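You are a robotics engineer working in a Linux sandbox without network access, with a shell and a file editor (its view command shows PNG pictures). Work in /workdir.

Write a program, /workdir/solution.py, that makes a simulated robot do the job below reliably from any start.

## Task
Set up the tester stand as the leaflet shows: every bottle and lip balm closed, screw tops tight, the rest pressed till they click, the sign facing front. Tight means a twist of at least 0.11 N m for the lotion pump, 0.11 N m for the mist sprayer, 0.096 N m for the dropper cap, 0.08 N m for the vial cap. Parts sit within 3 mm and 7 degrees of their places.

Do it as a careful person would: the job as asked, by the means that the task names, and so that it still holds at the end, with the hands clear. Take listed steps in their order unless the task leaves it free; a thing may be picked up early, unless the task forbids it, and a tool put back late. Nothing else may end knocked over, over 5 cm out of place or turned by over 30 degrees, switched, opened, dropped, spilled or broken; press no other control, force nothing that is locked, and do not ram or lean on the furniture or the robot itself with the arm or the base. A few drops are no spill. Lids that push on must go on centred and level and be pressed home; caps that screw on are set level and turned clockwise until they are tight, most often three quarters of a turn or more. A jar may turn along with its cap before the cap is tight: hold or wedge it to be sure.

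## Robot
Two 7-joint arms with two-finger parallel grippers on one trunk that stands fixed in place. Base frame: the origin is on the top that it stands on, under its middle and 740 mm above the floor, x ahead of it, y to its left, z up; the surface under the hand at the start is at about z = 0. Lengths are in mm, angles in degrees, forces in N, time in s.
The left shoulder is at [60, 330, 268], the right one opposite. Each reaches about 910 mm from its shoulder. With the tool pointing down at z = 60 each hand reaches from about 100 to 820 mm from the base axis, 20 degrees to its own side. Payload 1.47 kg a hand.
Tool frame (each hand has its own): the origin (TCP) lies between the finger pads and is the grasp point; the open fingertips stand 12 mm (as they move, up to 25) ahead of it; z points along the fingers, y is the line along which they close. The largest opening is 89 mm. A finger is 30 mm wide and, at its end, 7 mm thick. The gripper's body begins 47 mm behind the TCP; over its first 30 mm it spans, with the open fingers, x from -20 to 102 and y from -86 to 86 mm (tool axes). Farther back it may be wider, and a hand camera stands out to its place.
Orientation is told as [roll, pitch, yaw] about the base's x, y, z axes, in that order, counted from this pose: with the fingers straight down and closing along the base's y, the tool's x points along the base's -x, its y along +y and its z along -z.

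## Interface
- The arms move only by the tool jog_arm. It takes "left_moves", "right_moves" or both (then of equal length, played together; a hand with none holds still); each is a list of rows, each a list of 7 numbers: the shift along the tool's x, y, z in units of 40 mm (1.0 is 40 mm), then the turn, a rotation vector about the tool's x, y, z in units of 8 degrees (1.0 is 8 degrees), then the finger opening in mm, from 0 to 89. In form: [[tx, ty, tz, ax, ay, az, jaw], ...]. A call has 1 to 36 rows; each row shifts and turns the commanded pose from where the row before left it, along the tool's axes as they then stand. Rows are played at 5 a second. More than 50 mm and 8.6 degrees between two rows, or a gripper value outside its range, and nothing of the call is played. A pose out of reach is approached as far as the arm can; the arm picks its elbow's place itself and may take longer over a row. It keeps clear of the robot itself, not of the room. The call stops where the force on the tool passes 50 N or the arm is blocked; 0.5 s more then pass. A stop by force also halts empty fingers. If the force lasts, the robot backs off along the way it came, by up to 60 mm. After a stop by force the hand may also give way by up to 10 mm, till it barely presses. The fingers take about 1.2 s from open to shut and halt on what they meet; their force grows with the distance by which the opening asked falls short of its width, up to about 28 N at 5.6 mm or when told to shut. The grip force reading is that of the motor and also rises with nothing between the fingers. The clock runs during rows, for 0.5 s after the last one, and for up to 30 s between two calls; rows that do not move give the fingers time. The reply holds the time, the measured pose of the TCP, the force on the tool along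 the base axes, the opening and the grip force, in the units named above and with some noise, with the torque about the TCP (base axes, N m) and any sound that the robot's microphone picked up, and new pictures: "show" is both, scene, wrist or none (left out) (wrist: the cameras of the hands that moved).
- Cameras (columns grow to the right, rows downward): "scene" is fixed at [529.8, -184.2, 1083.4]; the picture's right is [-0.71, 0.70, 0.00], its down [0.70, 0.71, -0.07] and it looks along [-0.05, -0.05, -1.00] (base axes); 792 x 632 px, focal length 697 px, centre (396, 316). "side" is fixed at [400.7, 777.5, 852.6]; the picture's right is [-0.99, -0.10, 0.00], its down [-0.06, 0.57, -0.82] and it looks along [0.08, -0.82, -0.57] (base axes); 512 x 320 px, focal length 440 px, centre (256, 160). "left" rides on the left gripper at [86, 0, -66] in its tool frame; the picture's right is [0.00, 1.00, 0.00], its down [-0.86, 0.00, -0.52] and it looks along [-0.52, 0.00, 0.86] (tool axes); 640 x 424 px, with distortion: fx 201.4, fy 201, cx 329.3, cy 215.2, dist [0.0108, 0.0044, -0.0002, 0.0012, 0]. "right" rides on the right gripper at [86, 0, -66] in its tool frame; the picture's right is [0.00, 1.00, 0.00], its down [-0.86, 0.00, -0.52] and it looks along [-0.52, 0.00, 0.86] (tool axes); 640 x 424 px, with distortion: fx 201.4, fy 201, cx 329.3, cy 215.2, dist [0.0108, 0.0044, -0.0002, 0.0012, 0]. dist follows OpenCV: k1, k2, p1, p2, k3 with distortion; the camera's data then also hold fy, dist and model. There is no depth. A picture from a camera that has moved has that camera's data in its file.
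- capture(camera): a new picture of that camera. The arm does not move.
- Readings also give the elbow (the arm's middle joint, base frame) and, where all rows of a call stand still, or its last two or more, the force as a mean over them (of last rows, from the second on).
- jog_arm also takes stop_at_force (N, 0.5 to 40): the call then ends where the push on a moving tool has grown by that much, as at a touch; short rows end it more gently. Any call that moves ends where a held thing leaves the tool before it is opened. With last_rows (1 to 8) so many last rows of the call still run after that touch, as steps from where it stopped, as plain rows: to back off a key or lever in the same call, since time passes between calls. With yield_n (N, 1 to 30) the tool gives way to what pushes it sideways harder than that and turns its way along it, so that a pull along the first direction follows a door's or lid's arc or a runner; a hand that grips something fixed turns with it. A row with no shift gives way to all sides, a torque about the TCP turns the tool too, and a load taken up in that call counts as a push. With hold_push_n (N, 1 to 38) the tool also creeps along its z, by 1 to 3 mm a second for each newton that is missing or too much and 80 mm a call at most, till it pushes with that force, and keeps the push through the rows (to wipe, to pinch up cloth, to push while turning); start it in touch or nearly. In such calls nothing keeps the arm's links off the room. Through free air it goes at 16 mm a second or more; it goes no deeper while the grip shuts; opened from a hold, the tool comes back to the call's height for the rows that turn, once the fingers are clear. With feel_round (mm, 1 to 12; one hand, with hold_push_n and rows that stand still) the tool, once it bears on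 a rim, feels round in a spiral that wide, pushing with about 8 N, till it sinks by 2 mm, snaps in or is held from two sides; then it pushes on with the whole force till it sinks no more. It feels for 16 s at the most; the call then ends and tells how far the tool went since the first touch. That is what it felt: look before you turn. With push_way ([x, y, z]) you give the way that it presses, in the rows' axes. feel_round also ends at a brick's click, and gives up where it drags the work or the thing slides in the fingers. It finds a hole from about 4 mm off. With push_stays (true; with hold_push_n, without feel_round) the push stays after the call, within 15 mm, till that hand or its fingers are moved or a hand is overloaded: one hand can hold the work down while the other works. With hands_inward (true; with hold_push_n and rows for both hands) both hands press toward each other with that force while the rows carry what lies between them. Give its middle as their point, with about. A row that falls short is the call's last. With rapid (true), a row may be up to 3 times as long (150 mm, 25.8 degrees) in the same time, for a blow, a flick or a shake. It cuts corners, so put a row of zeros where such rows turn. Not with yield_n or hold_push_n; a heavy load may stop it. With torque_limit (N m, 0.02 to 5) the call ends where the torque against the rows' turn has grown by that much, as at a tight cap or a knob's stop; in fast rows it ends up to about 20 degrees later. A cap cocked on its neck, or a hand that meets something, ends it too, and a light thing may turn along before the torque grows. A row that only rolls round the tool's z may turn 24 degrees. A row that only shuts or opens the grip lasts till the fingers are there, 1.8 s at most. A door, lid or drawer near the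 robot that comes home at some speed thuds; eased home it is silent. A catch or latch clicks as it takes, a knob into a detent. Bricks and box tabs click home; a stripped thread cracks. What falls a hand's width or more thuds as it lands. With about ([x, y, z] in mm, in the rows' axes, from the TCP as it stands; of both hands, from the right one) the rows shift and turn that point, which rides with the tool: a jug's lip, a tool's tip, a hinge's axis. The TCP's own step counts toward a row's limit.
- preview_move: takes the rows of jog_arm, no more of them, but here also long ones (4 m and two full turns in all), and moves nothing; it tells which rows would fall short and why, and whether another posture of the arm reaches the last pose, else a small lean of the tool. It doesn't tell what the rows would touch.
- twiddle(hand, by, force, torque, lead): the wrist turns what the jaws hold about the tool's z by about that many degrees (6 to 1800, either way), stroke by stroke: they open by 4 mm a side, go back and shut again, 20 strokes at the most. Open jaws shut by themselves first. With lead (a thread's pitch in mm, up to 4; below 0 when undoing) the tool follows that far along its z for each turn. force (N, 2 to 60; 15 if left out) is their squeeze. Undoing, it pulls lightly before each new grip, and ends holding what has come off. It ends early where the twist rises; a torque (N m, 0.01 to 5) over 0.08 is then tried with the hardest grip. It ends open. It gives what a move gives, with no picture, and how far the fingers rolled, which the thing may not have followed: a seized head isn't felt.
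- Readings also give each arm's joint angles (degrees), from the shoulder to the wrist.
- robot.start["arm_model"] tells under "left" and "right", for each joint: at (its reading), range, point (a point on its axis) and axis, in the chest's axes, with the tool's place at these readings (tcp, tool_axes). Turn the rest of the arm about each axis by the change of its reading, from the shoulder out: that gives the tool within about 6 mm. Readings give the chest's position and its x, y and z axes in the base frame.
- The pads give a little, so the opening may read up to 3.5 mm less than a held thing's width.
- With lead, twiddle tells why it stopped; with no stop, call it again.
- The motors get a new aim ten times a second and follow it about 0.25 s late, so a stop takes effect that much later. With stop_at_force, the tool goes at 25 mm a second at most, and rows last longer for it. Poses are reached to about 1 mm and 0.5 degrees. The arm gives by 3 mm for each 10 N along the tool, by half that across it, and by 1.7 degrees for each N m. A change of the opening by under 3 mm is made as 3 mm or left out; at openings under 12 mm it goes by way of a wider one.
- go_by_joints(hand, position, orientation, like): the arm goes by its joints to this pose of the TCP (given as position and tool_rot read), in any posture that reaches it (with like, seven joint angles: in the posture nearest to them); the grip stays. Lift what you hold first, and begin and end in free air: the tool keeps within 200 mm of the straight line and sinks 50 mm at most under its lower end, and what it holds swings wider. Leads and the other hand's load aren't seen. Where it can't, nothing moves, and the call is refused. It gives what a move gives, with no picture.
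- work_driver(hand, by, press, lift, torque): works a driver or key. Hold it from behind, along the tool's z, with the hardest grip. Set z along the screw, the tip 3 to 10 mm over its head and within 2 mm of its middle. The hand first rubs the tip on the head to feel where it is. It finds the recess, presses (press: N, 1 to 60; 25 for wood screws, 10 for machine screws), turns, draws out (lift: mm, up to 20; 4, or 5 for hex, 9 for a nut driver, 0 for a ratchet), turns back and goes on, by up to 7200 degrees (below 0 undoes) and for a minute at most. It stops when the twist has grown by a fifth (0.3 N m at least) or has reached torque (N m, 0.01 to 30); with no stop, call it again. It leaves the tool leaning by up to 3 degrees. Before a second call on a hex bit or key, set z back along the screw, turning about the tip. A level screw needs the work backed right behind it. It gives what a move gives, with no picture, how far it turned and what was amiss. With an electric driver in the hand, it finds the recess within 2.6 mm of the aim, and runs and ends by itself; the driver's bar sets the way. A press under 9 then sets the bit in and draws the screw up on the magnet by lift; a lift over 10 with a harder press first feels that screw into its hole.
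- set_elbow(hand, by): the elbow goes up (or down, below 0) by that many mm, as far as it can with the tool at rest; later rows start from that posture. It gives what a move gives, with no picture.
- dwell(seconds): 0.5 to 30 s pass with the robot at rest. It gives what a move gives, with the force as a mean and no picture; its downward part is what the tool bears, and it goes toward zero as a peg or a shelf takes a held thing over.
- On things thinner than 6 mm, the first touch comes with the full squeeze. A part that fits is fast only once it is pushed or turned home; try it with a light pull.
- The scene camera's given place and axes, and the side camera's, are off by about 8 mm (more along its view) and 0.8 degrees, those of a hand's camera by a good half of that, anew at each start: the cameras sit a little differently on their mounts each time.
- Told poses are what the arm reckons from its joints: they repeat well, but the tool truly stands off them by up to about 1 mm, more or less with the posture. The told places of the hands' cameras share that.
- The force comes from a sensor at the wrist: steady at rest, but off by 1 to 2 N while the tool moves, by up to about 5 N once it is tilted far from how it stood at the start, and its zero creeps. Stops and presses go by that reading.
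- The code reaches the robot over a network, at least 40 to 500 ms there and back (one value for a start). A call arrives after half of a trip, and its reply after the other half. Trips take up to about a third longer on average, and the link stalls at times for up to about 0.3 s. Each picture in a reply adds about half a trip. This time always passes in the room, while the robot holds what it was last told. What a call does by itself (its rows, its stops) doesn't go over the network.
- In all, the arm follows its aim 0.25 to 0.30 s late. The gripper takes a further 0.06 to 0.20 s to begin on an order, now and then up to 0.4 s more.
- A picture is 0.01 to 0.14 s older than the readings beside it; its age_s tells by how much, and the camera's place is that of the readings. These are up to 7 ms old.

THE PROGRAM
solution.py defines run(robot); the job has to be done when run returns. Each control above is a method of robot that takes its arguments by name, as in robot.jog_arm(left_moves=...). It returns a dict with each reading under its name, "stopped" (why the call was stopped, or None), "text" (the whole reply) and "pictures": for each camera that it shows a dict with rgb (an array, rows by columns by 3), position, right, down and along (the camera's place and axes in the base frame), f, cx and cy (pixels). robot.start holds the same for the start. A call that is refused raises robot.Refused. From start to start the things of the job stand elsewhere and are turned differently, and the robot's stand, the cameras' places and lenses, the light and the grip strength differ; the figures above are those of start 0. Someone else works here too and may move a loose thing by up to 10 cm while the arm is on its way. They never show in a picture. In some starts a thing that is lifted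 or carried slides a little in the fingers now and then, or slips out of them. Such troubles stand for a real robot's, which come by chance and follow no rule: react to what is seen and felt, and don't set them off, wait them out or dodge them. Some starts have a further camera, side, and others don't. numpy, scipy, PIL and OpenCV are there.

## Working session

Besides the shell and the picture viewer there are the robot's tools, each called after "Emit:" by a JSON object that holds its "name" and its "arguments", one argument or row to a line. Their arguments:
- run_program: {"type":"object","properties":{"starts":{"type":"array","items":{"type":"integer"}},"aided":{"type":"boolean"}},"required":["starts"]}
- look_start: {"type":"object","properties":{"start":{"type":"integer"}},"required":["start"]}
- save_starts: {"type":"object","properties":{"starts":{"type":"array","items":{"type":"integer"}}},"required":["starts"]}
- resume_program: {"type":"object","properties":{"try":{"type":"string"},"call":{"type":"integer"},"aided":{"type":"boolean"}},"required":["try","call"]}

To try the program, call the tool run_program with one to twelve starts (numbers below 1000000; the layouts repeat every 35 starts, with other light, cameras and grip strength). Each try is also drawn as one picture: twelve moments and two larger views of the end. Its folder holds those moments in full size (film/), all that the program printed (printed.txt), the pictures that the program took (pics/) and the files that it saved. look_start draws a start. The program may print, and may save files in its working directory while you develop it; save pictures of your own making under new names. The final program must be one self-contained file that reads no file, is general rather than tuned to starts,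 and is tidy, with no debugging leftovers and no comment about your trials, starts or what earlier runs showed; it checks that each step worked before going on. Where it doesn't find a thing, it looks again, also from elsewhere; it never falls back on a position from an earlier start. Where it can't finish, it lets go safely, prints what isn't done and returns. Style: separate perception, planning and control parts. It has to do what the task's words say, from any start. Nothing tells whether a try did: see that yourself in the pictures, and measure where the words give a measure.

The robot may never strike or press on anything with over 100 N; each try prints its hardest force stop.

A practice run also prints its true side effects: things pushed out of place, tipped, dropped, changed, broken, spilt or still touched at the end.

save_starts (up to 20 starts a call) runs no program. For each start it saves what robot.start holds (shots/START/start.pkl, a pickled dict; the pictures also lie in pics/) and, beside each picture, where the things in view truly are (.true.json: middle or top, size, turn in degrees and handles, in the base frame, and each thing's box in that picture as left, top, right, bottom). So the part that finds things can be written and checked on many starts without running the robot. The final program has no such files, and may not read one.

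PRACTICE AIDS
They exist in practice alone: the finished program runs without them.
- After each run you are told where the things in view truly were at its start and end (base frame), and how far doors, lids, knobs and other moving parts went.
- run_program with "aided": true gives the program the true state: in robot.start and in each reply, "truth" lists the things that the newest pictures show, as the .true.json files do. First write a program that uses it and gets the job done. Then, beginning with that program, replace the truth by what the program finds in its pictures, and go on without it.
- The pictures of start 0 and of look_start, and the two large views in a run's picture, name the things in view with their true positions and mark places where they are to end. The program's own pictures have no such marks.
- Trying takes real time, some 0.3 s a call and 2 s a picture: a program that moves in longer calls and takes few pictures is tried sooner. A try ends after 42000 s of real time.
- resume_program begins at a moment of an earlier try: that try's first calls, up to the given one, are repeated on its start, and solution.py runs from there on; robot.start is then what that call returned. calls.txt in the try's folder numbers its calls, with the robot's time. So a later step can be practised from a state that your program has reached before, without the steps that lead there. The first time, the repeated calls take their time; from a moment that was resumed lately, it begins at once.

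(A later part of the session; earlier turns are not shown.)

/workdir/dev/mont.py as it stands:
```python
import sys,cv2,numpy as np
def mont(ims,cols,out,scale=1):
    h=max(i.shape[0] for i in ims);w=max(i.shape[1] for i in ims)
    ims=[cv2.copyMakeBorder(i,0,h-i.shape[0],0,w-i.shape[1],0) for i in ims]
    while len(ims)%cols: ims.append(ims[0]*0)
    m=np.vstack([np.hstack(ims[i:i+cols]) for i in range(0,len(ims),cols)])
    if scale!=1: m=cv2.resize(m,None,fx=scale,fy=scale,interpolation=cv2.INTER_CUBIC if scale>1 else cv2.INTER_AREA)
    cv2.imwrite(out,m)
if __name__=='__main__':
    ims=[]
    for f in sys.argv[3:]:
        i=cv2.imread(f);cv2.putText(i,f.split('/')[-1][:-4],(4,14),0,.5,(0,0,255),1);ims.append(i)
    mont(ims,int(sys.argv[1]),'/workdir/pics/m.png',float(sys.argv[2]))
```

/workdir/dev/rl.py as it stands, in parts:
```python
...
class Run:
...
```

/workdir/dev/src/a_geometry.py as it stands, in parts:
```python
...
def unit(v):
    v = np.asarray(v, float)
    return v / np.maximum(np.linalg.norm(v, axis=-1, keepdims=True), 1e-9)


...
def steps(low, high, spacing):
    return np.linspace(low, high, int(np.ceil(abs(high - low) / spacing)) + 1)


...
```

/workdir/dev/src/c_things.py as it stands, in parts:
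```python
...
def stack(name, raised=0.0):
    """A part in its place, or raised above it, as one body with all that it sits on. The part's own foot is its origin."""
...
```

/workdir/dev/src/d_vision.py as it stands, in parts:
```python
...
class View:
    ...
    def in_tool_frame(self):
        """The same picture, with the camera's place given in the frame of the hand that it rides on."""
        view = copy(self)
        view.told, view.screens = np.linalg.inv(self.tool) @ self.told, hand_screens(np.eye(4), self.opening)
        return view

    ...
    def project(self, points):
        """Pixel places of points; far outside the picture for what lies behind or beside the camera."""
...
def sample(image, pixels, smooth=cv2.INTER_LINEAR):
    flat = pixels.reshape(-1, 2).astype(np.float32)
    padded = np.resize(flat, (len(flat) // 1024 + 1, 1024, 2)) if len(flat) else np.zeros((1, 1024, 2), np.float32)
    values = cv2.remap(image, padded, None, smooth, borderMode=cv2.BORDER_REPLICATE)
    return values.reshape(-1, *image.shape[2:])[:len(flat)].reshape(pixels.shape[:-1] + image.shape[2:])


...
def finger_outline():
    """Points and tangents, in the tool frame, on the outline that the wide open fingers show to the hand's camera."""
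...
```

```bash
cd /workdir/dev; cat src/c_things.py; sed -n 1,250p src/e_planning.py
```

```text
from b_robot import *
# ======================================================================================================================
# MODELS: the things. The stand's frame has its origin on the bench under the stand's middle, x along the rows of holes
# from the lotion's end, and y towards the back.
# ======================================================================================================================

MAT, MAT_TOP = (-360.0, 360.0, -180.0, 140.0), 8.0
STAND_HALF_LENGTH, STAND_HALF_DEPTH, STAND_STEP, LOW_TOP, HIGH_TOP = 130.0, 75.2, -15.2, 30.0, 50.0
BACK_ROW, FRONT_ROW, SLOT_ROW = 16.4, -43.6, 60.5
SLOT_HALF_LENGTH, SLOT_HALF_WIDTH = 86.0, 3.7
POSTS = [(186, 89.7, 8.2, 5.3, 95), (252, 89.7, 8.2, 5.3, 82), (318.2, 89.7, 8.2, 5.3, 66), (295.2, 21.6, 8.2, 5.3, 20),
         (-185, -55.3, 11.8, 9.1, 16), (-245, -55.3, 11.8, 9.1, 16), (-185, 11.8, 14, 11.2, 16),
         (-245, 11.8, 11.8, 9.1, 16), (-305, 11.8, 11.8, 9.1, 16)]                      # x, y, radius, bore, top
MAT_PRINT = (258.0, 328.0, -175.0, -154.0)
BENCH = (-500.0, 540.0, -222.0, 330.0)           # the part of the bench on which parts are looked for
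ROBOT_MAT = (-168.0, 500.0, -305.0, 77.0)        # from the robot's base, along the stand's axes
WALL = 530.0                                     # y of the pin board behind the bench
LEAFLET_WIDTH, LEAFLET_HEIGHT, LEAFLET_SLOPE = 420.0, 297.0, 60.0


@dataclass(frozen=True, eq=False)
class Kind:
    """A part. Its own frame has the origin at its foot and z along its axis."""

    name: str
    profile: tuple                               # (z, radius) from foot to top
    paints: tuple                                # (z up to which it holds, paint) from foot to top
    band: tuple                                  # the z range that the fingers close on
    reach: float                                 # the lowest z that the fingers may reach while it is set in place
    home: tuple                                  # where its foot belongs, in the stand's frame
    on: str = ""                                 # the part that it closes
    travel: float = 0.0                          # how far it is screwed or pressed down from where it first rests
    twist: float = 0.0                           # N m that make it tight; 0 if it has no thread
    mouth: tuple = ()                            # (z, radius) of its opening
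    length: float = 0.0                          # only for the flat sign: its extent along x

    @cached_property
    def height(self):
        return self.profile[-1][0]

    @cached_property
    def middle(self):
        return float(np.mean(self.band))

    @cached_property
    def width(self):
        return 2 * float(np.interp(self.middle, *np.transpose(self.profile)))

    @cached_property
    def clear(self):
        return self.paints[-1][1] == "clear"

    @cached_property
    def stands(self):
        """Whether it can stand on its foot without a holder."""
        return self.profile[0][1] > 5

    @cached_property
    def flanks(self):
        """(slant of its axis, height of its middle) for each way in which it can lie on level ground."""
        corners, found = np.array(self.profile, float), []
        while len(corners) > 1:
            slopes = azimuth(corners[1:] - corners[0])
            end = 1 + np.flatnonzero(slopes > slopes.max() - 0.01)[-1]
            side, slope = corners[end] - corners[0], slopes.max()
            if np.linalg.norm(side) > 4.5:
                found.append((90 - slope, (corners[0] - [self.middle, 0]) @ direction(slope + 90)[:2]))
            corners = corners[end:]
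        return found

    @cached_property
    def rims(self):
        """(z, radius) of the circles at which the profile has a sharp corner."""
        corners = np.array([(self.profile[0][0], 0), *self.profile, (self.height, 0)], float)
        sharp = angle_between(*[np.diff(corners, axis=0)[part] for part in (slice(None, -1), slice(1, None))]) > 50
        return [corner for corner in corners[1:-1][sharp] if corner[1] > 4] + [self.mouth] * bool(self.mouth)

    @lru_cache(maxsize=None)
    def skin(self, spacing, slimmer=0.0):
        if self.length:
            half = max(self.width / 2 - slimmer, 0.1)
            return box(-self.length / 2, self.length / 2, -half, half, 0, self.height, spacing)
        return lathe([(z, max(radius - slimmer, 1.0)) for z, radius in self.profile], spacing)


def bottle(name, paint, radius, shoulder, neck_start, neck, height, bore, across):
    bulge = (0.3 * shoulder + 0.7 * neck_start, 0.75 * radius + 0.25 * neck)
    profile = ((0, radius - 0.6), (4, radius), (shoulder, radius), bulge, (neck_start, neck), (height, neck))
    return Kind(name, profile, ((height, paint),), (shoulder - 22, shoulder), 22, (across, BACK_ROW, 34),
                mouth=(height, bore))


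COLOURS = ("pink", "yellow", "green", "purple")
KINDS = {kind.name: kind for kind in [
    bottle("lotion bottle", "white", 20, 68, 77, 10.5, 90, 8, -92),
    bottle("mist bottle", "teal", 17, 60, 68, 9, 80, 6.5, -24),
    bottle("serum bottle", "amber", 14, 46, 52, 8.5, 64, 5.7, 40),
    bottle("scent vial", "blue", 10.3, 50, 52, 8, 64, 5.5, 98),
    Kind("lotion pump", ((0, 2), (54, 2), (60, 4.5), (69.2, 4.5), (69.2, 13.4), (83.7, 13.4), (83.7, 9.6), (92, 9.6),
                         (92, 3), (94.5, 3), (94.5, 7.2), (107, 7.2)), ((69.1, "white"), (94, "gold"), (107, "white")),
         (70, 84), 67, (-92, BACK_ROW, 42), "lotion bottle", 6.2, 0.11),
    Kind("mist sprayer", ((0, 2), (43, 2), (49, 4), (59.7, 4), (59.7, 11.9), (73.3, 11.9), (73.3, 8.1), (81.5, 8.1),
                          (81.5, 3), (85, 3), (85, 5.9), (96.7, 5.9)), ((59.6, "white"), (96.7, "black")),
         (60, 73), 55, (-24, BACK_ROW, 43.7), "mist bottle", 6.2, 0.11),
    Kind("dropper cap", ((0, 1), (7, 2.7), (45, 2.7), (45, 11.5), (59.5, 11.5), (59.5, 5.6), (66, 5.6), (73, 6.7),
                         (80, 6.7), (84, 3.5)), ((44.9, "clear"), (84, "white")),
         (45, 59.5), 42, (40, BACK_ROW, 41), "serum bottle", 6.2, 0.096),
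    Kind("roller insert", ((0, 5), (8, 5.3), (8, 7.5), (15, 7.5), (17.8, 4.8), (18, 3.8), (21, 1.4)),
         ((18, "white"), (21, "silver")), (8, 15), 7, (98, BACK_ROW, 90), "scent vial", 1.3),
    Kind("wide cover", ((0, 12.3), (25, 12.3), (27, 11.4)), ((27, "clear"),),
         (2, 25), 2, (-92, BACK_ROW, 125.7), "lotion pump", 2.3),
    Kind("slim cover", ((0, 10.8), (25, 10.8), (27, 9.9)), ((27, "clear"),),
         (2, 25), 2, (-24, BACK_ROW, 117), "mist sprayer", 2.3),
    Kind("vial cap", ((0, 10.4), (29, 10.4)), ((29, "silver"),),
         (2, 29), 2, (98, BACK_ROW, 87), "roller insert", 6.2, 0.08, mouth=(0, 8)),
    *[Kind(f"{colour} tube", ((0, 8.4), (47, 8.4), (47, 6.9), (59, 6.9), (60, 6)),
           ((0.5, colour), (7, "white"), (59.1, colour), (60, "white")), (25, 47), 20, (-90 + 60 * i, FRONT_ROW, 16))
      for i, colour in enumerate(COLOURS)],
    *[Kind(f"{colour} cap", ((0, 8.7), (16, 8.7)), ((16, colour),),
           (2, 16), 2, (-90 + 60 * i, FRONT_ROW, 63.3), f"{colour} tube", 2.2, mouth=(0, 7))
      for i, colour in enumerate(COLOURS)],
    Kind("sign", ((0, 2), (110, 2)), ((110, "pink"),), (85, 110), 60, (0, SLOT_ROW, 34), length=170),
]}                                               # in the leaflet's order
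HOLES = {"lotion bottle": 21.0, "mist bottle": 18.0, "serum bottle": 15.0, "scent vial": 11.3,
         **{f"{colour} tube": 9.3 for colour in COLOURS}}                                # radius, by what stands in it


@lru_cache(maxsize=None)
def stack(name, raised=0.0):
    """A part in its place, or raised above it, as one body with all that it sits on. The part's own foot is its origin."""
    kind = KINDS[name]
    if not kind.on:
        return kind
    base = stack(kind.on)
    below = np.array(base.profile) - [kind.home[2] + raised - KINDS[kind.on].home[2], 0]
    skirt = next(i for i, (z, radius) in enumerate(kind.profile) if radius >= np.interp(z + 0.01, *below.T) - 1)
    cut = kind.profile[skirt][0] - 0.01
    profile = [*map(tuple, below[below[:, 0] < cut]), (cut, np.interp(cut, *below.T)), *kind.profile[skirt:]]
    return replace(kind, profile=tuple(profile), mouth=())


@dataclass
class World:
    """What is known: the poses of the stand, the leaflet (the middle of its lower edge) and the parts."""

    stand: np.ndarray
    leaflet: np.ndarray = None
    parts: dict = field(default_factory=dict)
    seated: set = field(default_factory=set)     # the parts that sit in the stand
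    closed: set = field(default_factory=set)     # those of them that are screwed tight or pressed home
    missing: set = field(default_factory=set)    # the parts that were not seen where they were thought to be

    def home(self, name):
        """Where a part belongs: on the part that it closes if that is seated, else by the stand's measures."""
        kind = KINDS[name]
        if kind.on in self.seated:
            return shifted(self.parts[kind.on], UP * (kind.home[2] - KINDS[kind.on].home[2]))
        return self.stand @ upright(kind.home)

    def middle(self, name):
        return carry(self.parts[name], UP * KINDS[name].middle)

    def others(self, *names):
        return [(name, pose) for name, pose in self.parts.items() if name not in names]

    def under_leaflet(self, point):
        if self.leaflet is None:
            return False
        return outside(carry(np.linalg.inv(self.leaflet), point), (-LEAFLET_WIDTH / 2, LEAFLET_WIDTH / 2, 0, 300)) < 0

    def ground(self, points):
        """Height of the mat or the bench under points."""
        return self.stand[2, 3] + MAT_TOP * (outside(carry(np.linalg.inv(self.stand), points), MAT) < 0)
from d4_judge import *
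# ======================================================================================================================
# PLANNING: free space
# ======================================================================================================================


class Room:
    """Height maps of all that a hand or an arm must stay clear of, grown by several margins."""

    CELL, CORNER, SHAPE = 2.0, np.array([-420.0, -1080.0]), (760, 1080)
    MARGINS = (1.5, 3.0, 5.0, 8.0, 12.0)
    FINGER_COST = np.array([np.inf, 9.0, 4.0, 1.0, 0.3, 0.0])        # by the number of margins that are kept
    BODY_COST = np.array([np.inf, np.inf, 12.0, 4.0, 1.0, 0.0])
    COARSE, ARM_MARGINS = 4, (62.0, 76.0, 95.0)
    ARM_COST = np.array([np.inf, 6.0, 1.5, 0.0])
    NOTHING = -200.0

    def __init__(self, world, parts, others, blanket=NOTHING, handled=""):
        """parts: (name, pose) of the things to keep clear of; others: balls of the arm that stands still;
        blanket: a height to keep above everywhere; handled: a part that the open fingers may come close to."""
        self.world, self.others = world, others
        furniture, ground = self.furniture(world)
        heights = np.maximum(furniture, np.float32(blanket))
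        for name, pose in parts:
            self.paint(heights, carry(pose, KINDS[name].skin(1.6, 3.0 * (name == handled))))
        coarse = cv2.dilate(heights, np.ones((self.COARSE,) * 2), anchor=(0, 0))[::self.COARSE, ::self.COARSE]
        coarse = np.maximum(coarse, MAT_TOP)
        self.arm_maps = [self.grown(coarse, margin, self.CELL * self.COARSE).ravel() for margin in self.ARM_MARGINS]
        for side in (-1, 1):
            self.paint(heights, lathe([(330, 66)], 1.6) + SHOULDER * [1, side, 0])
        self.maps = [np.maximum(self.grown(heights, margin, self.CELL), ground).ravel() for margin in self.MARGINS]

    _furniture = {}

    @classmethod
    def furniture(cls, world):
        """The heights of what stands fixed, and those down to which a finger may come on the mat and on the bench."""
        key = np.round(world.stand, 1).tobytes(), np.asarray(world.leaflet, float).tobytes()
        if key not in cls._furniture:
            cells = cls.CORNER + cls.CELL * (np.indices(cls.SHAPE, np.float32).transpose(1, 2, 0) + 0.5)
            heights = np.full(cls.SHAPE, cls.NOTHING, np.float32)
            heights[(cells - world.stand[:2, 3]) @ world.stand[:2, 1] > WALL] = 2000
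            for radius, top in TRUNK:
                heights[np.linalg.norm(cells, axis=2) < radius] = top
            ends = (-STAND_HALF_LENGTH, STAND_HALF_LENGTH)
            cls.paint(heights, carry(world.stand, sheet(*ends, -STAND_HALF_DEPTH, STAND_STEP, LOW_TOP, 1.4)))
            cls.paint(heights, carry(world.stand, sheet(*ends, STAND_STEP, STAND_HALF_DEPTH, HIGH_TOP, 1.4)))
            for x, y, radius, _, top in POSTS:
                cls.paint(heights, carry(world.stand, lathe([(top, radius)], 1.4) + [x, y, 0]))
            board = sheet(-LEAFLET_WIDTH / 2 - 5, LEAFLET_WIDTH / 2 + 5, -5, LEAFLET_HEIGHT + 60, 8, 1.4)
            board = board @ turn(0, LEAFLET_SLOPE).T
            board[:, 2] = np.minimum(board[:, 2], LEAFLET_HEIGHT * np.sin(np.radians(LEAFLET_SLOPE)) + 10)
            if world.leaflet is not None:
                cls.paint(heights, carry(world.leaflet, board))
            on_mat = outside((cells - world.stand[:2, 3]) @ world.stand[:2, :2], MAT) < 2
            cls._furniture = {key: (heights, np.float32(world.stand[2, 3] + MAT_TOP * on_mat + 0.5))}
        return cls._furniture[key]

    @classmethod
    def cells(cls, points, coarse=1):
        rows, columns = cls.SHAPE[0] // coarse, cls.SHAPE[1] // coarse
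        i = ((points[..., 0] - np.float32(cls.CORNER[0])) / (cls.CELL * coarse)).astype(np.int32).clip(0, rows - 1)
        j = ((points[..., 1] - np.float32(cls.CORNER[1])) / (cls.CELL * coarse)).astype(np.int32).clip(0, columns - 1)
        return i * columns + j

    @classmethod
    def paint(cls, heights, points):
        np.maximum.at(heights.ravel(), cls.cells(points), points[:, 2].astype(np.float32))

    @staticmethod
    def grown(heights, margin, cell):
        layers = []
        for across, above in ((1.0, 0.55), (0.75, 1.0)):
            radius = across * margin / cell
            grid = np.arange(-int(radius + 0.3), int(radius + 0.3) + 1)
            disc = (np.hypot(*np.meshgrid(grid, grid)) <= radius + 0.3).astype(np.uint8)
            layers.append(cv2.dilate(heights, disc) + np.float32(above * margin))
        return np.maximum(*layers)

    def kept(self, points, maps, coarse=1):
        """For each set of points, how many of the margins all of them keep."""
        cells, heights = self.cells(points, coarse), points[..., 2]
        count, doubtful = np.full(len(points), len(maps)), np.arange(len(points))
        for layer in maps[::-1]:
            doubtful = doubtful[(heights[doubtful] < layer[cells[doubtful]]).any(1)]
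            count[doubtful] -= 1
        return count

    def top_near(self, point):
        """The height of the highest thing within a hand's width of a point."""
        return self.arm_maps[0][self.cells(point, self.COARSE)] - self.ARM_MARGINS[0]

    def hand_cost(self, poses, opening):
        """How tight the hand stands at each of these poses; infinite where it would touch."""
        fingers, body = hand_points(opening)
        poses = poses.astype(np.float32)
        cost = self.FINGER_COST[self.kept(carry(poses, fingers), self.maps)]
        free = np.flatnonzero(np.isfinite(cost))
        points = carry(poses[free], body)
        cost[free] += self.BODY_COST[self.kept(points, self.maps)]
        cost[free[points[..., 2].min(1, initial=np.inf) < self.world.stand[2, 3] + MAT_TOP + 7]] = np.inf
        return cost

    def arm_cost(self, arm, joints):
        """How awkward each posture is; infinite where the arm would touch the room, itself or the other arm."""
        balls, slack = arm.balls(joints).astype(np.float32), arm.slack(joints)
        elbow, wrist, hand = arm.ELBOW_BALL, arm.WRIST_BALL, arm.HAND_BALL
        cost = self.ARM_COST[self.kept(balls[:, 1:hand], self.arm_maps, self.COARSE)]
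        cost += 0.25 * beyond(slack, 15, np.inf) + 0.15 * beyond(joints[:, 3], 50, 150)
        cost += 0.05 * beyond(joints[:, 4], -90, 90) + 0.08 * beyond(joints[:, 5], 5, 110)
        cost += 0.01 * beyond(balls[:, wrist, 2] - balls[:, elbow, 2], -np.inf, 0)
        cost += 0.02 * beyond(balls[:, elbow, 2], 420, np.inf)
        sine, cosine = np.sin(np.radians(joints)), np.cos(np.radians(joints))
        cost += 10 * beyond(np.hypot(sine[:, [1, 5]], cosine[:, [2, 4]]), 0.5, np.inf).sum(1)     # near a singular posture
        own = np.minimum(nearest(balls[:, hand:], balls[:, :wrist]), nearest(balls[:, wrist:], balls[:, :elbow]))
        folded = (joints[:, 3] < 32) | (joints[:, 3] > 165) | (joints[:, 5] > 128) | (own < 132)
        cost[(slack < 4) | folded | (nearest(balls, self.others[None]) < 145)] = np.inf
        for posture in arm.refused:
            cost[np.abs(joints - posture).max(1) < 8] = np.inf
        return cost

    def clears(self, poses, load):
        """For each pose, whether a load (points in the tool frame) stays above everything."""
        return self.kept(carry(poses.astype(np.float32), load), self.maps) > 1

    def roomy(self, poses, opening, load):
        """For each pose, whether the hand and its load (points in the tool frame) are well clear of everything."""
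        points = carry(poses.astype(np.float32), np.vstack([*hand_points(opening), load]))
        floor = np.maximum(self.maps[-1][self.cells(points)], self.world.stand[2, 3] + MAT_TOP + 12)
        return (points[..., 2] > floor).all(1)

    def passable(self, arm, joints, opening, load, ends):
        """Whether arm, hand and load are well clear in all these postures; near the two ends, just clear will do."""
        if not np.isfinite(self.arm_cost(arm, joints)).all():
            return False
        poses = arm.tool(joints)
        tight = poses[~self.roomy(poses, opening, load)]
        near = np.linalg.norm(tight[:, None, :3, 3] - ends, axis=2).min(1) < 50
        return near.all() and np.isfinite(self.hand_cost(tight, opening)).all() and self.clears(tight, load).all()


# ======================================================================================================================
# PLANNING: ways through free air
# ======================================================================================================================

NO_LOAD = np.zeros((0, 3))


def swing_samples(arm, start, end, spacing):
    """Postures along a swing of the joints, so many that the hand moves by about spacing mm between two."""
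    marks = arm.balls(np.linspace(start, end, 13))[:, arm.WRIST_BALL:]
    return np.linspace(start, end, int(12 * np.linalg.norm(np.diff(marks, axis=0), axis=2).max() / spacing) + 2)


def legs(arm, start, end):
    """Splits a swing of the joints so that the tool stays near the straight line in each leg."""
    path = arm.tool(np.linspace(start, end, 30))[:, :3, 3]
    strays = gap_to_segment(path, path[0], path[-1] + 1e-3).max()
    sinks = min(path[0, 2], path[-1, 2]) - path[:, 2].min()
    if strays < 150 and sinks < 30:
        return [end]
    middle = (start + end) / 2
    return legs(arm, start, middle) + legs(arm, middle, end)


def route(arm, room, start, end, opening, load=NO_LOAD):
    """Postures to swing through, from start to end, or None where no way is found."""
    ends = arm.tool(np.array([start, end]))[:, :3, 3]

    def passable(joints):
        return room.passable(arm, joints, opening, load, ends)

    cramped = not passable(start[None])

    def free(a, b):
        samples = swing_samples(arm, a, b, 12)
        samples = samples[min(4 if cramped and a is start else 1, len(samples) - 1):]
        return passable(samples[::-7]) and passable(samples)

    def walk(stations):
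        return [q for a, b in zip(stations, stations[1:]) for q in legs(arm, a, b)]

    if free(start, end):
        return walk([start, end])
    rng = np.random.default_rng(0)
    from_start, to_end = [], []
    for spread in np.linspace(8, 60, 300):
        via = start + rng.uniform(0, 1) * (end - start) + rng.normal(0, spread, 7)
        if not passable(via[None]):
            continue
        first, last = free(start, via), free(via, end)
        if first and last:
            return walk([start, via, end])
        pairs = [(via, b) for b in to_end[-4:]] if first else [(a, via) for a in from_start[-4:]] if last else []
        for a, b in pairs:
            if free(a, b):
                return walk([start, a, b, end])
        (from_start if first else to_end if last else []).append(via)
    return None


@dataclass
class Stroke:
    """A working pose, and the pose straight above from which the hand comes down to it."""

    low: np.ndarray
    high: np.ndarray
    joints: np.ndarray                           # the posture at the high pose
    opening: float
    cost: float


def travel_cost(joints, start):
    change = np.abs(joints - start)
    return 0.012 * change[..., :4].max(-1) + 0.006 * change[..., 4:].max(-1)


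def stroke_to(arm, room, low, opening, start, load=NO_LOAD, turn_by=0.0):
    """The best way down to a pose, or None. With turn_by, the tool must also be able to turn that far there."""
    joints = arm.postures(low)
    cost = room.arm_cost(arm, joints) + travel_cost(joints, start) if len(joints) else np.zeros(0)
    best = np.argsort(cost)[:14]
    joints = joints[best[np.isfinite(cost[best])]]
    if not len(joints):
        return None
    points = carry(low, np.vstack([hand_points(opening)[0], load]))
    rises = max(room.top_near(low[:3, 3]) + 22 - points[:, 2].min(), 50) + np.arange(0, 61, 20)
    rise = rises[room.roomy(shifted(low, UP * rises[:, None]), opening, load).argmax()]
    high = shifted(low, UP * rise)
    track, kept = arm.follow(joints, between(low, high, int(rise / 30) + 1))
    tried = np.concatenate([joints[:, None], track], 1)
    if turn_by:
        more, also = arm.follow(joints, low @ upright(np.zeros(3), steps(0, turn_by, 10)[1:]))
        tried, kept = np.concatenate([tried, more], 1), kept & also
    cost = room.arm_cost(arm, tried.reshape(-1, 7)).reshape(len(joints), -1).max(1) + travel_cost(track[:, -1], start)
    cost[~kept] = np.inf
    best = cost.argmin()
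    return Stroke(low, high, track[best, -1], opening, cost[best]) if np.isfinite(cost[best]) else None


def plan_view(arm, room, start, opening, points, sight, distance, screens):
    """The best posture from which the hand's camera sees the points, from about that direction and distance."""
    heading, tilt, far = (a.ravel() for a in np.meshgrid(np.arange(0.0, 360, 15), CAMERA_TILT + np.arange(-36, 50, 12),
                                                         distance * np.array([1, 1.12, 1.3, 1.5, 1.8, 2.2])))
    axes = tool_axes(heading, tilt)
    sights = axes @ turn(1, -CAMERA_TILT)[:, 2]
    eyes = points.mean(0) - far[:, None] * sights
    poses = make_pose(axes, eyes - axes @ CAMERA_PLACE)
    costs = 0.08 * angle_between(sights, sight) + 0.035 * (far - distance)
    clear = np.flatnonzero(room.roomy(poses, opening, NO_LOAD))
```

```bash
cd /workdir/dev; sed -n 250,548p src/e_planning.py; grep -n "^def \|^class " src/a_geometry.py src/b_robot.py; grep -n "    def " src/b_robot.py
```

```text
    clear = np.flatnonzero(room.roomy(poses, opening, NO_LOAD))
    best, limit = None, np.inf
    for i in clear[np.argsort(costs[clear])]:
        if costs[i] > limit - 0.7:
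            break
        extra = costs[i] + 10 * screens.hide(eyes[i], points).mean()
        joints = arm.postures(poses[i]) if extra < limit - 0.7 else []
        if len(joints):
            cost = room.arm_cost(arm, joints) + travel_cost(joints, start) + extra
            if cost.min() < limit:
                best, limit = joints[cost.argmin()], cost.min()
    return best


def plan_rest(arm, room, start, places):
    """The best posture with the hand pointing about down at one of the places."""
    poses = [make_pose(tool_axes(heading, 10.0), place) for place in places for heading in np.arange(0.0, 360, 45)]
    joints = np.vstack([np.zeros((0, 7))] + [arm.postures(pose) for pose in poses])
    cost = room.arm_cost(arm, joints) + travel_cost(joints, start)
    return joints[cost.argmin()] if np.isfinite(cost).any() else None


def plan_peeks(arm, room, start, hover, opening, load, points, screens_at):
    """Two poses near hover, the farther one first, from which the hand's camera sees the points past its load."""
    forward, options = unit(hover[:3, 0] * [1, 1, 0]), []
    for height, ahead in ((h, a) for h in (3, 18, 35, 60) for a in (0, -18, 18, -36, 36)):
        pose = shifted(hover, UP * height + forward * ahead)
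        if np.isfinite(room.hand_cost(pose[None], opening)[0]) and room.clears(pose[None], load)[0]:
            eye = carry(pose, CAMERA_PLACE)
            hidden = screens_at(pose).hide(eye, points).mean()
            options.append((6 * hidden + 0.015 * np.linalg.norm(eye - points.mean(0)), pose, eye - points.mean(0)))
    pairs = [(a[0] + b[0] + 0.2 * max(20 - angle_between(a[2], b[2]), 0), a[1], b[1])
             for a in options for b in options if np.linalg.norm(a[2]) >= np.linalg.norm(b[2])]
    for _, *poses in sorted(pairs, key=lambda pair: pair[0])[:30]:
        way = np.vstack([between(a, b, 3) for a, b in zip([arm.tool(start), *poses], poses)])
        track, kept = arm.follow(start[None], way)
        if kept[0] and np.isfinite(room.arm_cost(arm, track[0])).all():
            return poses
    return [hover]


# ======================================================================================================================
# PLANNING: grips
# ======================================================================================================================

TILT_RANGE = (-60.0, 100.0)
GAPS = ((9.0, 0.0), (6.0, 0.5), (4.0, 2.0))      # room between each open finger and the part, and its cost


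@dataclass
class Transfer:
    """How one hand takes a part and sets it down."""

    hold: np.ndarray                             # the part's pose in the tool frame
    pick: Stroke
    place: Stroke
    cost: float


def holding(lean, foot):
    """A part's pose in the tool frame; lean is the tool's tilt while the part is upright."""
    return make_pose(tool_axes(0.0, lean).swapaxes(-1, -2), foot)


@lru_cache(maxsize=None)
def grip_table(kind):
    """All grips on a part's band: lean, the foot's place in the tool frame, and a cost for a short or skewed hold."""
    lean, across, behind = (a.ravel() for a in np.meshgrid(np.arange(-175.0, 181, 5), np.arange(-15.0, 16, 1.5),
                                                           np.arange(-3.0, 30, 1.5)))
    tip, axis = fingertip(kind.width), holding(lean, np.zeros(3))[:, :3, 2]
    foot = np.c_[across, 0 * across, tip - behind] - axis * kind.middle
    levels = steps(*kind.band, 1.0)
    line = foot[:, None] + axis[:, None] * levels[:, None]
    inside = np.minimum(PAD_HALF_WIDTH - np.abs(line[..., 0]), np.minimum(tip - line[..., 2],
                                                                          line[..., 2] - tip + PAD_LENGTH))
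    contact = np.clip(inside / 4, 0, 1).sum(1) / min(len(levels), 18)
    cost = 12 * np.clip(1 - contact, 0, 1) ** 1.5 + 0.04 * np.abs(across) + 0.02 * np.abs(behind - 12)
    good = contact > 0.3
    return lean[good], foot[good], cost[good]


def ways_to_face(kind, pose):
    """The headings from which level jaws can close on a part, each with how far the part leans that way."""
    slant = angle_between(pose[:3, 2], UP)
    if kind.length:
        return azimuth(pose[:3, 0]) + np.array([0.0, 180.0]), np.zeros(2)
    if slant < 8 or slant > 172:
        return np.arange(0.0, 360, 10), np.full(36, 180.0 * (slant > 90))
    return azimuth(pose[:3, 2]) + np.array([0.0, 180.0]), np.array([slant, -slant])


def tool_at(kind, pose, lean, foot, heading, slant):
    """The tool pose that holds a part, which is at pose, with the given grip."""
    axes = tool_axes(heading, lean - slant)
    middle = kind.middle
    in_tool = foot + holding(lean, foot)[..., :3, 2] * middle
    return make_pose(axes, carry(pose, UP * middle) - (axes @ in_tool[..., None])[..., 0])


def pad_bottom(poses, opening):
    """The height of the finger pads' lowest point."""
    x, z = PAD_HALF_WIDTH - PAD_CORNER, fingertip(opening) - PAD_CORNER
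    corners = [(x, 0, z), (-x, 0, z), (x, 0, z - 36), (-x, 0, z - 36)]
    return carry(poses, corners)[..., 2].min(-1) - PAD_CORNER


def usable_grips(kind, stations):
    """The few best grips for each lean that keep the fingers above the given heights at each (pose, height)."""
    lean, foot, cost = grip_table(kind)
    for pose, lowest in stations:
        fits = np.full(len(lean), np.inf)
        for slant in set(ways_to_face(kind, pose)[1]):
            tilt = wrap(lean - slant)
            spare = pad_bottom(tool_at(kind, pose, lean, foot, 0.0, slant), kind.width) - lowest
            able = (tilt >= TILT_RANGE[0]) & (tilt <= TILT_RANGE[1]) & (spare >= 0)
            fits = np.where(able, np.minimum(fits, 0.02 * np.abs(tilt) + 0.5 * np.clip(2 - spare, 0, 2)), fits)
        lean, foot, cost = (a[np.isfinite(fits)] for a in (lean, foot, cost + fits))
    chosen = []
    for value in np.unique(lean):
        left = np.flatnonzero(lean == value)
        for _ in range(3):
            if len(left):
                chosen.append(left[cost[left].argmin()])
                left = left[np.linalg.norm(foot[left] - foot[chosen[-1]], axis=1) > 5]
    return [(lean[i], foot[i], cost[i]) for i in sorted(chosen, key=lambda i: cost[i])]


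def hand_options(room, kind, pose, lean, foot):
    """(cost, tool pose, opening) for each free way to have this grip on a part at pose, the best first."""
    heading, slant = ways_to_face(kind, pose)
    tilt = wrap(lean - slant)
    able = (tilt >= TILT_RANGE[0]) & (tilt <= TILT_RANGE[1])
    poses = tool_at(kind, pose, lean, foot, heading[able], slant[able])
    openings = [round(kind.width + 2 * gap) for gap, _ in GAPS]
    cost = np.array([room.hand_cost(poses, opening) + extra for opening, (_, extra) in zip(openings, GAPS)])
    options = [(cost[g, i], poses[i], openings[g]) for i, g in enumerate(cost.argmin(0)) if np.isfinite(cost[g, i])]
    return sorted(options, key=lambda option: option[0])


def best_stroke(arm, room, options, start, limit=np.inf, **more):
    """The cheapest stroke to one of the options, if it costs less than limit."""
    best = None
    for cost, pose, opening in options:
        if cost >= limit - 0.3:
            break
        stroke = stroke_to(arm, room, pose, opening, start, **more)
        if stroke and stroke.cost + cost < limit:
            best = replace(stroke, cost=stroke.cost + cost)
            limit = best.cost
    return best


def floor_at(world, kind, pose):
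    """How low the fingers may come beside a loose part."""
    return world.ground(carry(pose, UP * kind.middle)) + 1.2


def faces_alike(kind, pose, target):
    return not kind.length or pose[:3, 0] @ target[:3, 0] > 0


def plan_transfer(arm, room, kind, start, source, target, lowest):
    """The best way to take a part from source to target, where the fingers may come down to the height lowest."""
    best = None
    for lean, foot, cost in usable_grips(kind, [(source, floor_at(room.world, kind, source)), (target, lowest)]):
        limit = (best.cost - 1.0 if best else np.inf) - cost
        if limit < 2:
            break
        picks = hand_options(room, kind, source, lean, foot)
        places = hand_options(room, kind, target, lean, foot) if picks and picks[0][0] < limit else []
        load = carry(holding(lean, foot), kind.skin(8))
        pick = places and best_stroke(arm, room, picks, start, limit - places[0][0], load=load)
        if pick:
            hold = np.linalg.inv(pick.low) @ source
            facing = [option for option in places if faces_alike(kind, option[1] @ hold, target)]
            place = best_stroke(arm, room, facing, pick.joints, limit - pick.cost, load=load)
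            if place:
                best = Transfer(hold, pick, place, cost + pick.cost + place.cost)
    return best


def plan_placing(arm, room, kind, start, hold, target, lowest):
    """The best way down to a target with a part that is already held."""
    lean = np.degrees(np.arctan2(hold[0, 2], -hold[2, 2]))
    options = [(cost, pose, opening) for cost, pose, opening in hand_options(room, kind, target, lean, hold[:3, 3])
               if pad_bottom(pose, kind.width) > lowest and faces_alike(kind, pose @ hold, target)]
    return best_stroke(arm, room, options, start, load=carry(hold, kind.skin(8)))


def resting_place(world, name):
    """Where a part comes to rest when it is set in place, before it is screwed or pressed home."""
    return shifted(world.home(name), UP * KINDS[name].travel)


def entry_depth(kind):
    """How far a part goes down from where its foot is level with the top of what takes it, till it rests."""
    if kind.on:
        return KINDS[kind.on].home[2] + KINDS[kind.on].height - kind.home[2] - kind.travel
    return (HIGH_TOP if kind.home[1] > STAND_STEP else LOW_TOP) - kind.home[2]


def engagement(kind):
    """The last part of that way, on which a close fit is needed."""
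    return min(entry_depth(kind) - next((z for z, radius in kind.profile if radius > 4.7), 0), 12.0)


def plan_setting(arm, room, name, start, source):
    target = resting_place(room.world, name)
    return plan_transfer(arm, room, KINDS[name], start, source, target, target[2, 3] + KINDS[name].reach)


def tool_for(low, hold, target, keep_heading):
    """The tool pose nearest to low that brings a held part to target."""
    if keep_heading:
        return target @ np.linalg.inv(hold)
    axis = (low @ hold)[:3, 2]
    swing = unit(np.cross(axis, target[:3, 2])) * np.radians(angle_between(axis, target[:3, 2]))
    axes = Rotation.from_rotvec(swing).as_matrix() @ low[:3, :3]
    return make_pose(axes, target[:3, 3] - axes @ hold[:3, 3])


# ======================================================================================================================
# PLANNING: screwing, pressing, and moving parts to where they can be taken
# ======================================================================================================================


def pointing_down(fingertips, opening):
    """Tool poses, one for each 10 degrees of heading clockwise, that put the fingertips at a point."""
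    return make_pose(tool_axes(np.arange(0.0, -360, -10), 0.0), fingertips + UP * fingertip(opening))


def plan_turning(arm, room, kind, pose, start):
    """A stroke down to a screw top, and the angle by which the hand is free to turn it in one go."""
    opening = round(kind.width + 9)
    poses = pointing_down(carry(pose, UP * max(kind.band[0] + 3, kind.band[1] - 18)), kind.width)
    cost = room.hand_cost(shifted(poses, -UP * min(kind.travel, 2.0)), opening)
    for arc in (180, 120, 90, 60, 40):
        worst = np.max([np.roll(cost, -k) for k in range(arc // 10 + 1)], 0)
        options = [(worst[i], poses[i], opening) for i in np.argsort(worst) if worst[i] < (9 if arc > 60 else 30)]
        stroke = best_stroke(arm, room, options, start, turn_by=arc)
        if stroke:
            return stroke, arc
    raise Trouble(f"there is no room to turn the {kind.name}")


def plan_pressing(arm, room, kind, pose, start):
    """A stroke that ends with the shut fingertips on a part's top."""
    poses = pointing_down(carry(pose, UP * kind.height), 0)
    cost = room.hand_cost(shifted(poses, -UP * kind.travel), 0)
    stroke = best_stroke(arm, room, [(cost[i], poses[i], 0) for i in np.argsort(cost) if np.isfinite(cost[i])], start)
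    if not stroke:
        raise Trouble(f"there is no room to press the {kind.name}")
    return stroke


def free_spots(world, name, near):
    """Points on the mat with room around them, the roomiest and nearest first."""
    spots = carry(world.stand, sheet(MAT[0] + 30, MAT[1] - 30, MAT[2] + 30, MAT[3] - 30, MAT_TOP, 15))
    stand = sheet(-STAND_HALF_LENGTH, STAND_HALF_LENGTH, -STAND_HALF_DEPTH, STAND_HALF_DEPTH, 0, 12)
    posts = [ring(radius, 0, 6) + [x, y, 0] for x, y, radius, *_ in POSTS]
    things = np.vstack([carry(world.stand, np.vstack([stand, *posts])),
                        *[carry(pose, KINDS[other].skin(12)) for other, pose in world.others(name)]])
    room = np.linalg.norm(spots[:, None, :2] - things[:, :2], axis=2).min(1)
    merit = np.minimum(room, 70) - 0.04 * np.linalg.norm(spots - near, axis=1)
    chosen = []
    for i in np.argsort(-merit):
        if room[i] > 30 and all(np.linalg.norm(spots[i] - other) > 60 for other in chosen):
            chosen.append(spots[i])
    return chosen, things


def ways_to_leave(world, name, spot, things):
    """Poses in which a part can be left at a spot: upright if it can stand, or lying clear of other things."""
    kind, radius = KINDS[name], max(r for _, r in KINDS[name].profile)
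    poses = [upright(spot)] if kind.profile[0][1] > 8 else []
    for axis in direction(azimuth(world.stand[:3, 0]) + np.arange(0.0, 360, 45)):
        pose = along(spot + UP * radius - axis * kind.middle, axis)
        skin = carry(pose, kind.skin(12))
        if nearest(skin[:, :2], things[:, :2]) > 15 and world.ground(skin).min() > spot[2] - 1:
            poses.append(pose)
    return poses


def best_leaving(world, name, near, plan, cost_onward):
    """The best plan(pose) that leaves a part at a free spot on the mat, and that pose; None if there is none.

    cost_onward(pose) gives the cost of going on from there; it is counted in the plan's cost.
    """
    best, limit = None, np.inf
    spots, things = free_spots(world, name, near)
    for spot in spots[:7]:
        for pose in ways_to_leave(world, name, spot, things):
            found = plan(pose)
            cost = found.cost + cost_onward(pose) if found and found.cost < limit - 4 else np.inf
            if cost < limit:
                best, limit = (replace(found, cost=cost), pose), cost
        if limit < 22:
            break
    return best
src/a_geometry.py:22:class Trouble(Exception):
src/a_geometry.py:26:def unit(v):
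src/a_geometry.py:31:def turn(axis, degrees):
src/a_geometry.py:43:def make_pose(axes, origin):
src/a_geometry.py:50:def shifted(pose, shift):
src/a_geometry.py:54:def carry(pose, points):
src/a_geometry.py:62:def azimuth(v):
src/a_geometry.py:66:def angle_between(a, b):
src/a_geometry.py:70:def wrap(degrees):
src/a_geometry.py:74:def direction(heading, elevation=0.0):
src/a_geometry.py:79:def upright(origin, heading=0.0):
src/a_geometry.py:83:def along(origin, axis):
src/a_geometry.py:88:def tool_axes(heading, tilt):
src/a_geometry.py:93:def roll_pitch_yaw(axes):
src/a_geometry.py:100:def between(start, end, count):
src/a_geometry.py:108:def apart(a, b):
src/a_geometry.py:114:def steps(low, high, spacing):
src/a_geometry.py:118:def block(near, far, spacing):
src/a_geometry.py:128:def box(x0, x1, y0, y1, z0, z1, spacing):
src/a_geometry.py:132:def sheet(x0, x1, y0, y1, z, spacing):
src/a_geometry.py:137:def ring(radius, z, count):
src/a_geometry.py:141:def lathe(profile, spacing):
src/a_geometry.py:150:def beyond(values, low, high):
src/a_geometry.py:155:def outside(points, rectangle):
src/a_geometry.py:161:def nearest(a, b):
src/a_geometry.py:167:def gap_to_segment(points, a, b):
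src/b_robot.py:14:def fingertip(opening):
src/b_robot.py:20:def hand_points(opening):
src/b_robot.py:39:class Arm:
48:    def __init__(self, side):
54:    def chain(self, joints):
64:    def tool(self, joints):
68:    def balls(self, joints):
79:    def slack(self, joints):
83:    def postures(self, pose):
105:    def follow(self, joints, poses):
```

```bash
cd /workdir/dev; grep -h CALIBRATE ../runs/024*/out.txt | cut -c1-230; cat > w1.py <<'E'
from rl import *
def lens_from_fingers(views):
    """coarse lens shift"""
    points,tangents=finger_outline()
    view=views[0].in_tool_frame()
    img=np.mean([np.sqrt(v.rgb.astype(np.float32)+20) for v in views],0)
    img=cv2.GaussianBlur(img,(0,0),0.8)
    gx,gy=cv2.Sobel(img,cv2.CV_32F,1,0)/8,cv2.Sobel(img,cv2.CV_32F,0,1)/8
    view.lens=np.zeros(10)
    px=view.project(points);n=unit(view.project(points+0.2*tangents)-px)[:,::-1]*[-1,1]
    g=np.stack(np.meshgrid(steps(-12,12,0.5),steps(-12,12,0.5),steps(-18,18,1.0)),-1).reshape(-1,3)
    P=view.project((points[None]-(g@view.told[:3,:3].T)[:,None]).astype(np.float32))
    s=np.linalg.norm(sample(gx,P)*n[:,:1]+sample(gy,P)*n[:,1:],axis=-1)
    s=np.minimum(s,1.0).mean(1)
    o=np.argsort(-s);out=[]
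    for i in o[:3000]:
        if all(np.linalg.norm(g[i]-g[j])>4 for j in out): out.append(i)
    return [(g[i].tolist(),round(float(s[i]),2)) for i in out[:3]]
for run in sys.argv[1:]:
    R=Run(run);V=[R.view(n) for n in R.ns[:8]]
    for h in('left','right'):
        t=time.time();print(run,h,lens_from_fingers([v for v in V if v.name==h and v.opening>88]),round(time.time()-t,1))
E
python w1.py 024_start1 024_start2 024_start3 024_start4 024_start5 024_start8
```

```text
CALIBRATE 0.84 [ 480.5 -296.5   -0.1] [-2.98, 0.52, 5.96, 0.01, 0.3, 0.13, -0.28, -0.93, -0.44, -0.05] [-3.78, 0.49, 4.51, -0.01, -0.09, -0.11, -0.77, -0.8, -1.36, -0.16]
CALIBRATE 0.81 [ 480.4 -296.7   -0.2] [-2.84, 0.54, 5.79, -0.01, 0.29, 0.14, -0.21, -0.79, -0.24, -0.01] [-3.77, 0.78, 3.78, 0.17, 0.01, -0.11, -0.32, -0.6, -1.77, -0.13]
CALIBRATE 0.16 [ 515.5 -345.9    0. ] [-1.12, -1.2, 1.94, -0.09, 0.06, 0.07, -0.03, 0.77, -0.44, 0.07] [-0.4, 1.59, 0.53, -0.04, 0.16, 0.26, 0.2, 0.77, 0.5, 0.07]
CALIBRATE 0.18 [ 513.4 -344.6    0.1] [-1.83, -1.71, -0.35, -0.09, 0.57, 0.24, -0.05, 0.52, -1.05, 0.21] [-0.69, 0.89, 1.52, -0.27, 0.28, 0.31, 0.04, 0.1, 1.3, -0.06]
CALIBRATE 0.40 [ 517.2 -333.8   -0.1] [-1.67, 1.13, -4.47, -0.28, 0.49, 0.16, -0.74, 0.74, -1.1, -0.02] [-1.74, -0.66, -0.34, -0.12, -0.45, 0.12, 0.17, -0.94, 0.14, -0.16]
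CALIBRATE 0.33 [ 517.1 -333.6   -0.3] [-1.77, 1.02, -4.46, -0.3, 0.49, 0.17, -0.64, 0.52, -1.15, -0.02] [-1.48, -1.04, -0.29, -0.19, -0.42, 0.24, -0.03, -0.41, -0.53, -0.07]
CALIBRATE 0.46 [ 508.3 -324.7   -0.1] [1.8, 0.22, -0.32, 0.21, -0.12, -0.25, -0.04, -0.14, 0.18, -0.07] [-2.17, -1.82, 7.71, 0.16, -0.23, 0.24, -0.5, -0.24, -1.05, -0.33]
CALIBRATE 0.75 [ 516.2 -332.5   -0.1] [2.64, 0.53, -2.68, 0.13, -0.12, -0.17, -0.04, -0.01, -0.32, 0.18] [-1.96, -1.63, 7.51, 0.24, -0.31, 0.22, -0.46, -0.13, -0.88, -0.14]
CALIBRATE 0.74 [ 516.2 -332.2   -0.6] [2.29, 0.13, -2.53, -0.08, -0.04, -0.17, -0.1, -0.48, 0.09, 0.21] [-1.86, -1.56, 7.26, 0.23, -0.31, 0.21, -0.11, -0.05, -1.03, -0.03]
CALIBRATE 0.68 [ 516.5 -332.6   -0.1] [0.24, 1.02, -3.41, 0.05, -0.29, 0.4, -0.06, 1.38, 0.34, 0.09] [-1.86, -7.41, 3.98, -0.14, 0.17, 0.23, -0.61, -0.39, 0.02, -0.06]
CALIBRATE 0.74 [ 516.7 -333.2   -0.3] [0.25, 0.9, -4.22, 0.04, -0.24, 0.45, -0.03, 2.09, 0.69, 0.23] [-1.84, -8.08, 4.09, -0.09, 0.23, 0.22, -0.48, -0.11, -0.24, -0.12]
CALIBRATE 0.78 [ 516.6 -333.    -0.2] [-3.73, 1.74, -0.74, 0.03, -0.22, -0.43, -0.63, 0.81, -1.35, -0.1] [-1.03, 0.99, 5.61, -0.31, 0.13, 0.03, -0.81, -0.23, -0.02, 0.02]
CALIBRATE 0.75 [ 516.6 -332.6   -0.4] [-3.83, 1.47, -0.87, 0.01, -0.19, -0.43, -0.42, 0.75, -1.86, -0.14] [-0.93, 0.75, 5.34, -0.33, 0.15, 0.04, -0.46, 0.05, -0.59, -0.09]
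024_start1 left [([-2.5, 0.5, 6.0], 1.0), ([0.0, -1.5, 2.0], 0.71), ([-4.5, -1.5, 2.0], 0.7)] 0.6
024_start1 right [([-3.5, 1.5, 4.0], 1.0), ([-1.0, 0.0, 0.0], 0.72), ([-5.5, -0.5, 0.0], 0.68)] 0.4
024_start2 left [([5.0, -0.5, -3.0], 1.0), ([7.5, -2.5, -8.0], 0.71), ([3.5, -2.0, -8.0], 0.68)] 0.4
024_start2 right [([6.0, 0.5, -4.0], 1.0), ([4.5, -1.0, -8.0], 0.72), ([9.0, -1.0, -8.0], 0.67)] 0.4
024_start3 left [([-1.0, 2.0, -6.0], 1.0), ([-1.5, 1.5, -2.0], 0.77), ([1.0, 1.0, -11.0], 0.69)] 0.4
024_start3 right [([-5.5, 4.0, -5.0], 1.0), ([-5.0, 4.0, -1.0], 0.78), ([-8.0, 3.5, -10.0], 0.7)] 0.5
024_start4 left [([3.5, -5.0, 5.0], 1.0), ([5.5, -7.0, 0.0], 0.73), ([1.0, -7.0, 1.0], 0.7)] 0.4
024_start4 right [([-3.0, -2.0, 7.0], 1.0), ([-5.0, -3.0, 3.0], 0.71), ([-0.5, -3.5, 3.0], 0.7)] 0.4
024_start5 left [([-4.5, -1.0, -16.0], 1.0), ([-4.5, -0.5, -12.0], 0.79), ([-7.5, 1.5, -6.0], 0.61)] 0.4
024_start5 right [([-1.5, -8.0, 4.0], 1.0), ([0.0, -9.5, -1.0], 0.72), ([-4.5, -9.5, -1.0], 0.66)] 0.4
024_start8 left [([-4.5, 2.5, -1.0], 1.0), ([-6.5, 1.0, -6.0], 0.71), ([-3.5, 4.5, -5.0], 0.67)] 0.4
024_start8 right [([-1.0, 3.5, 5.0], 1.0), ([-1.0, 3.0, 9.0], 0.74), ([-3.0, 1.5, 2.0], 0.7)] 0.4
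```

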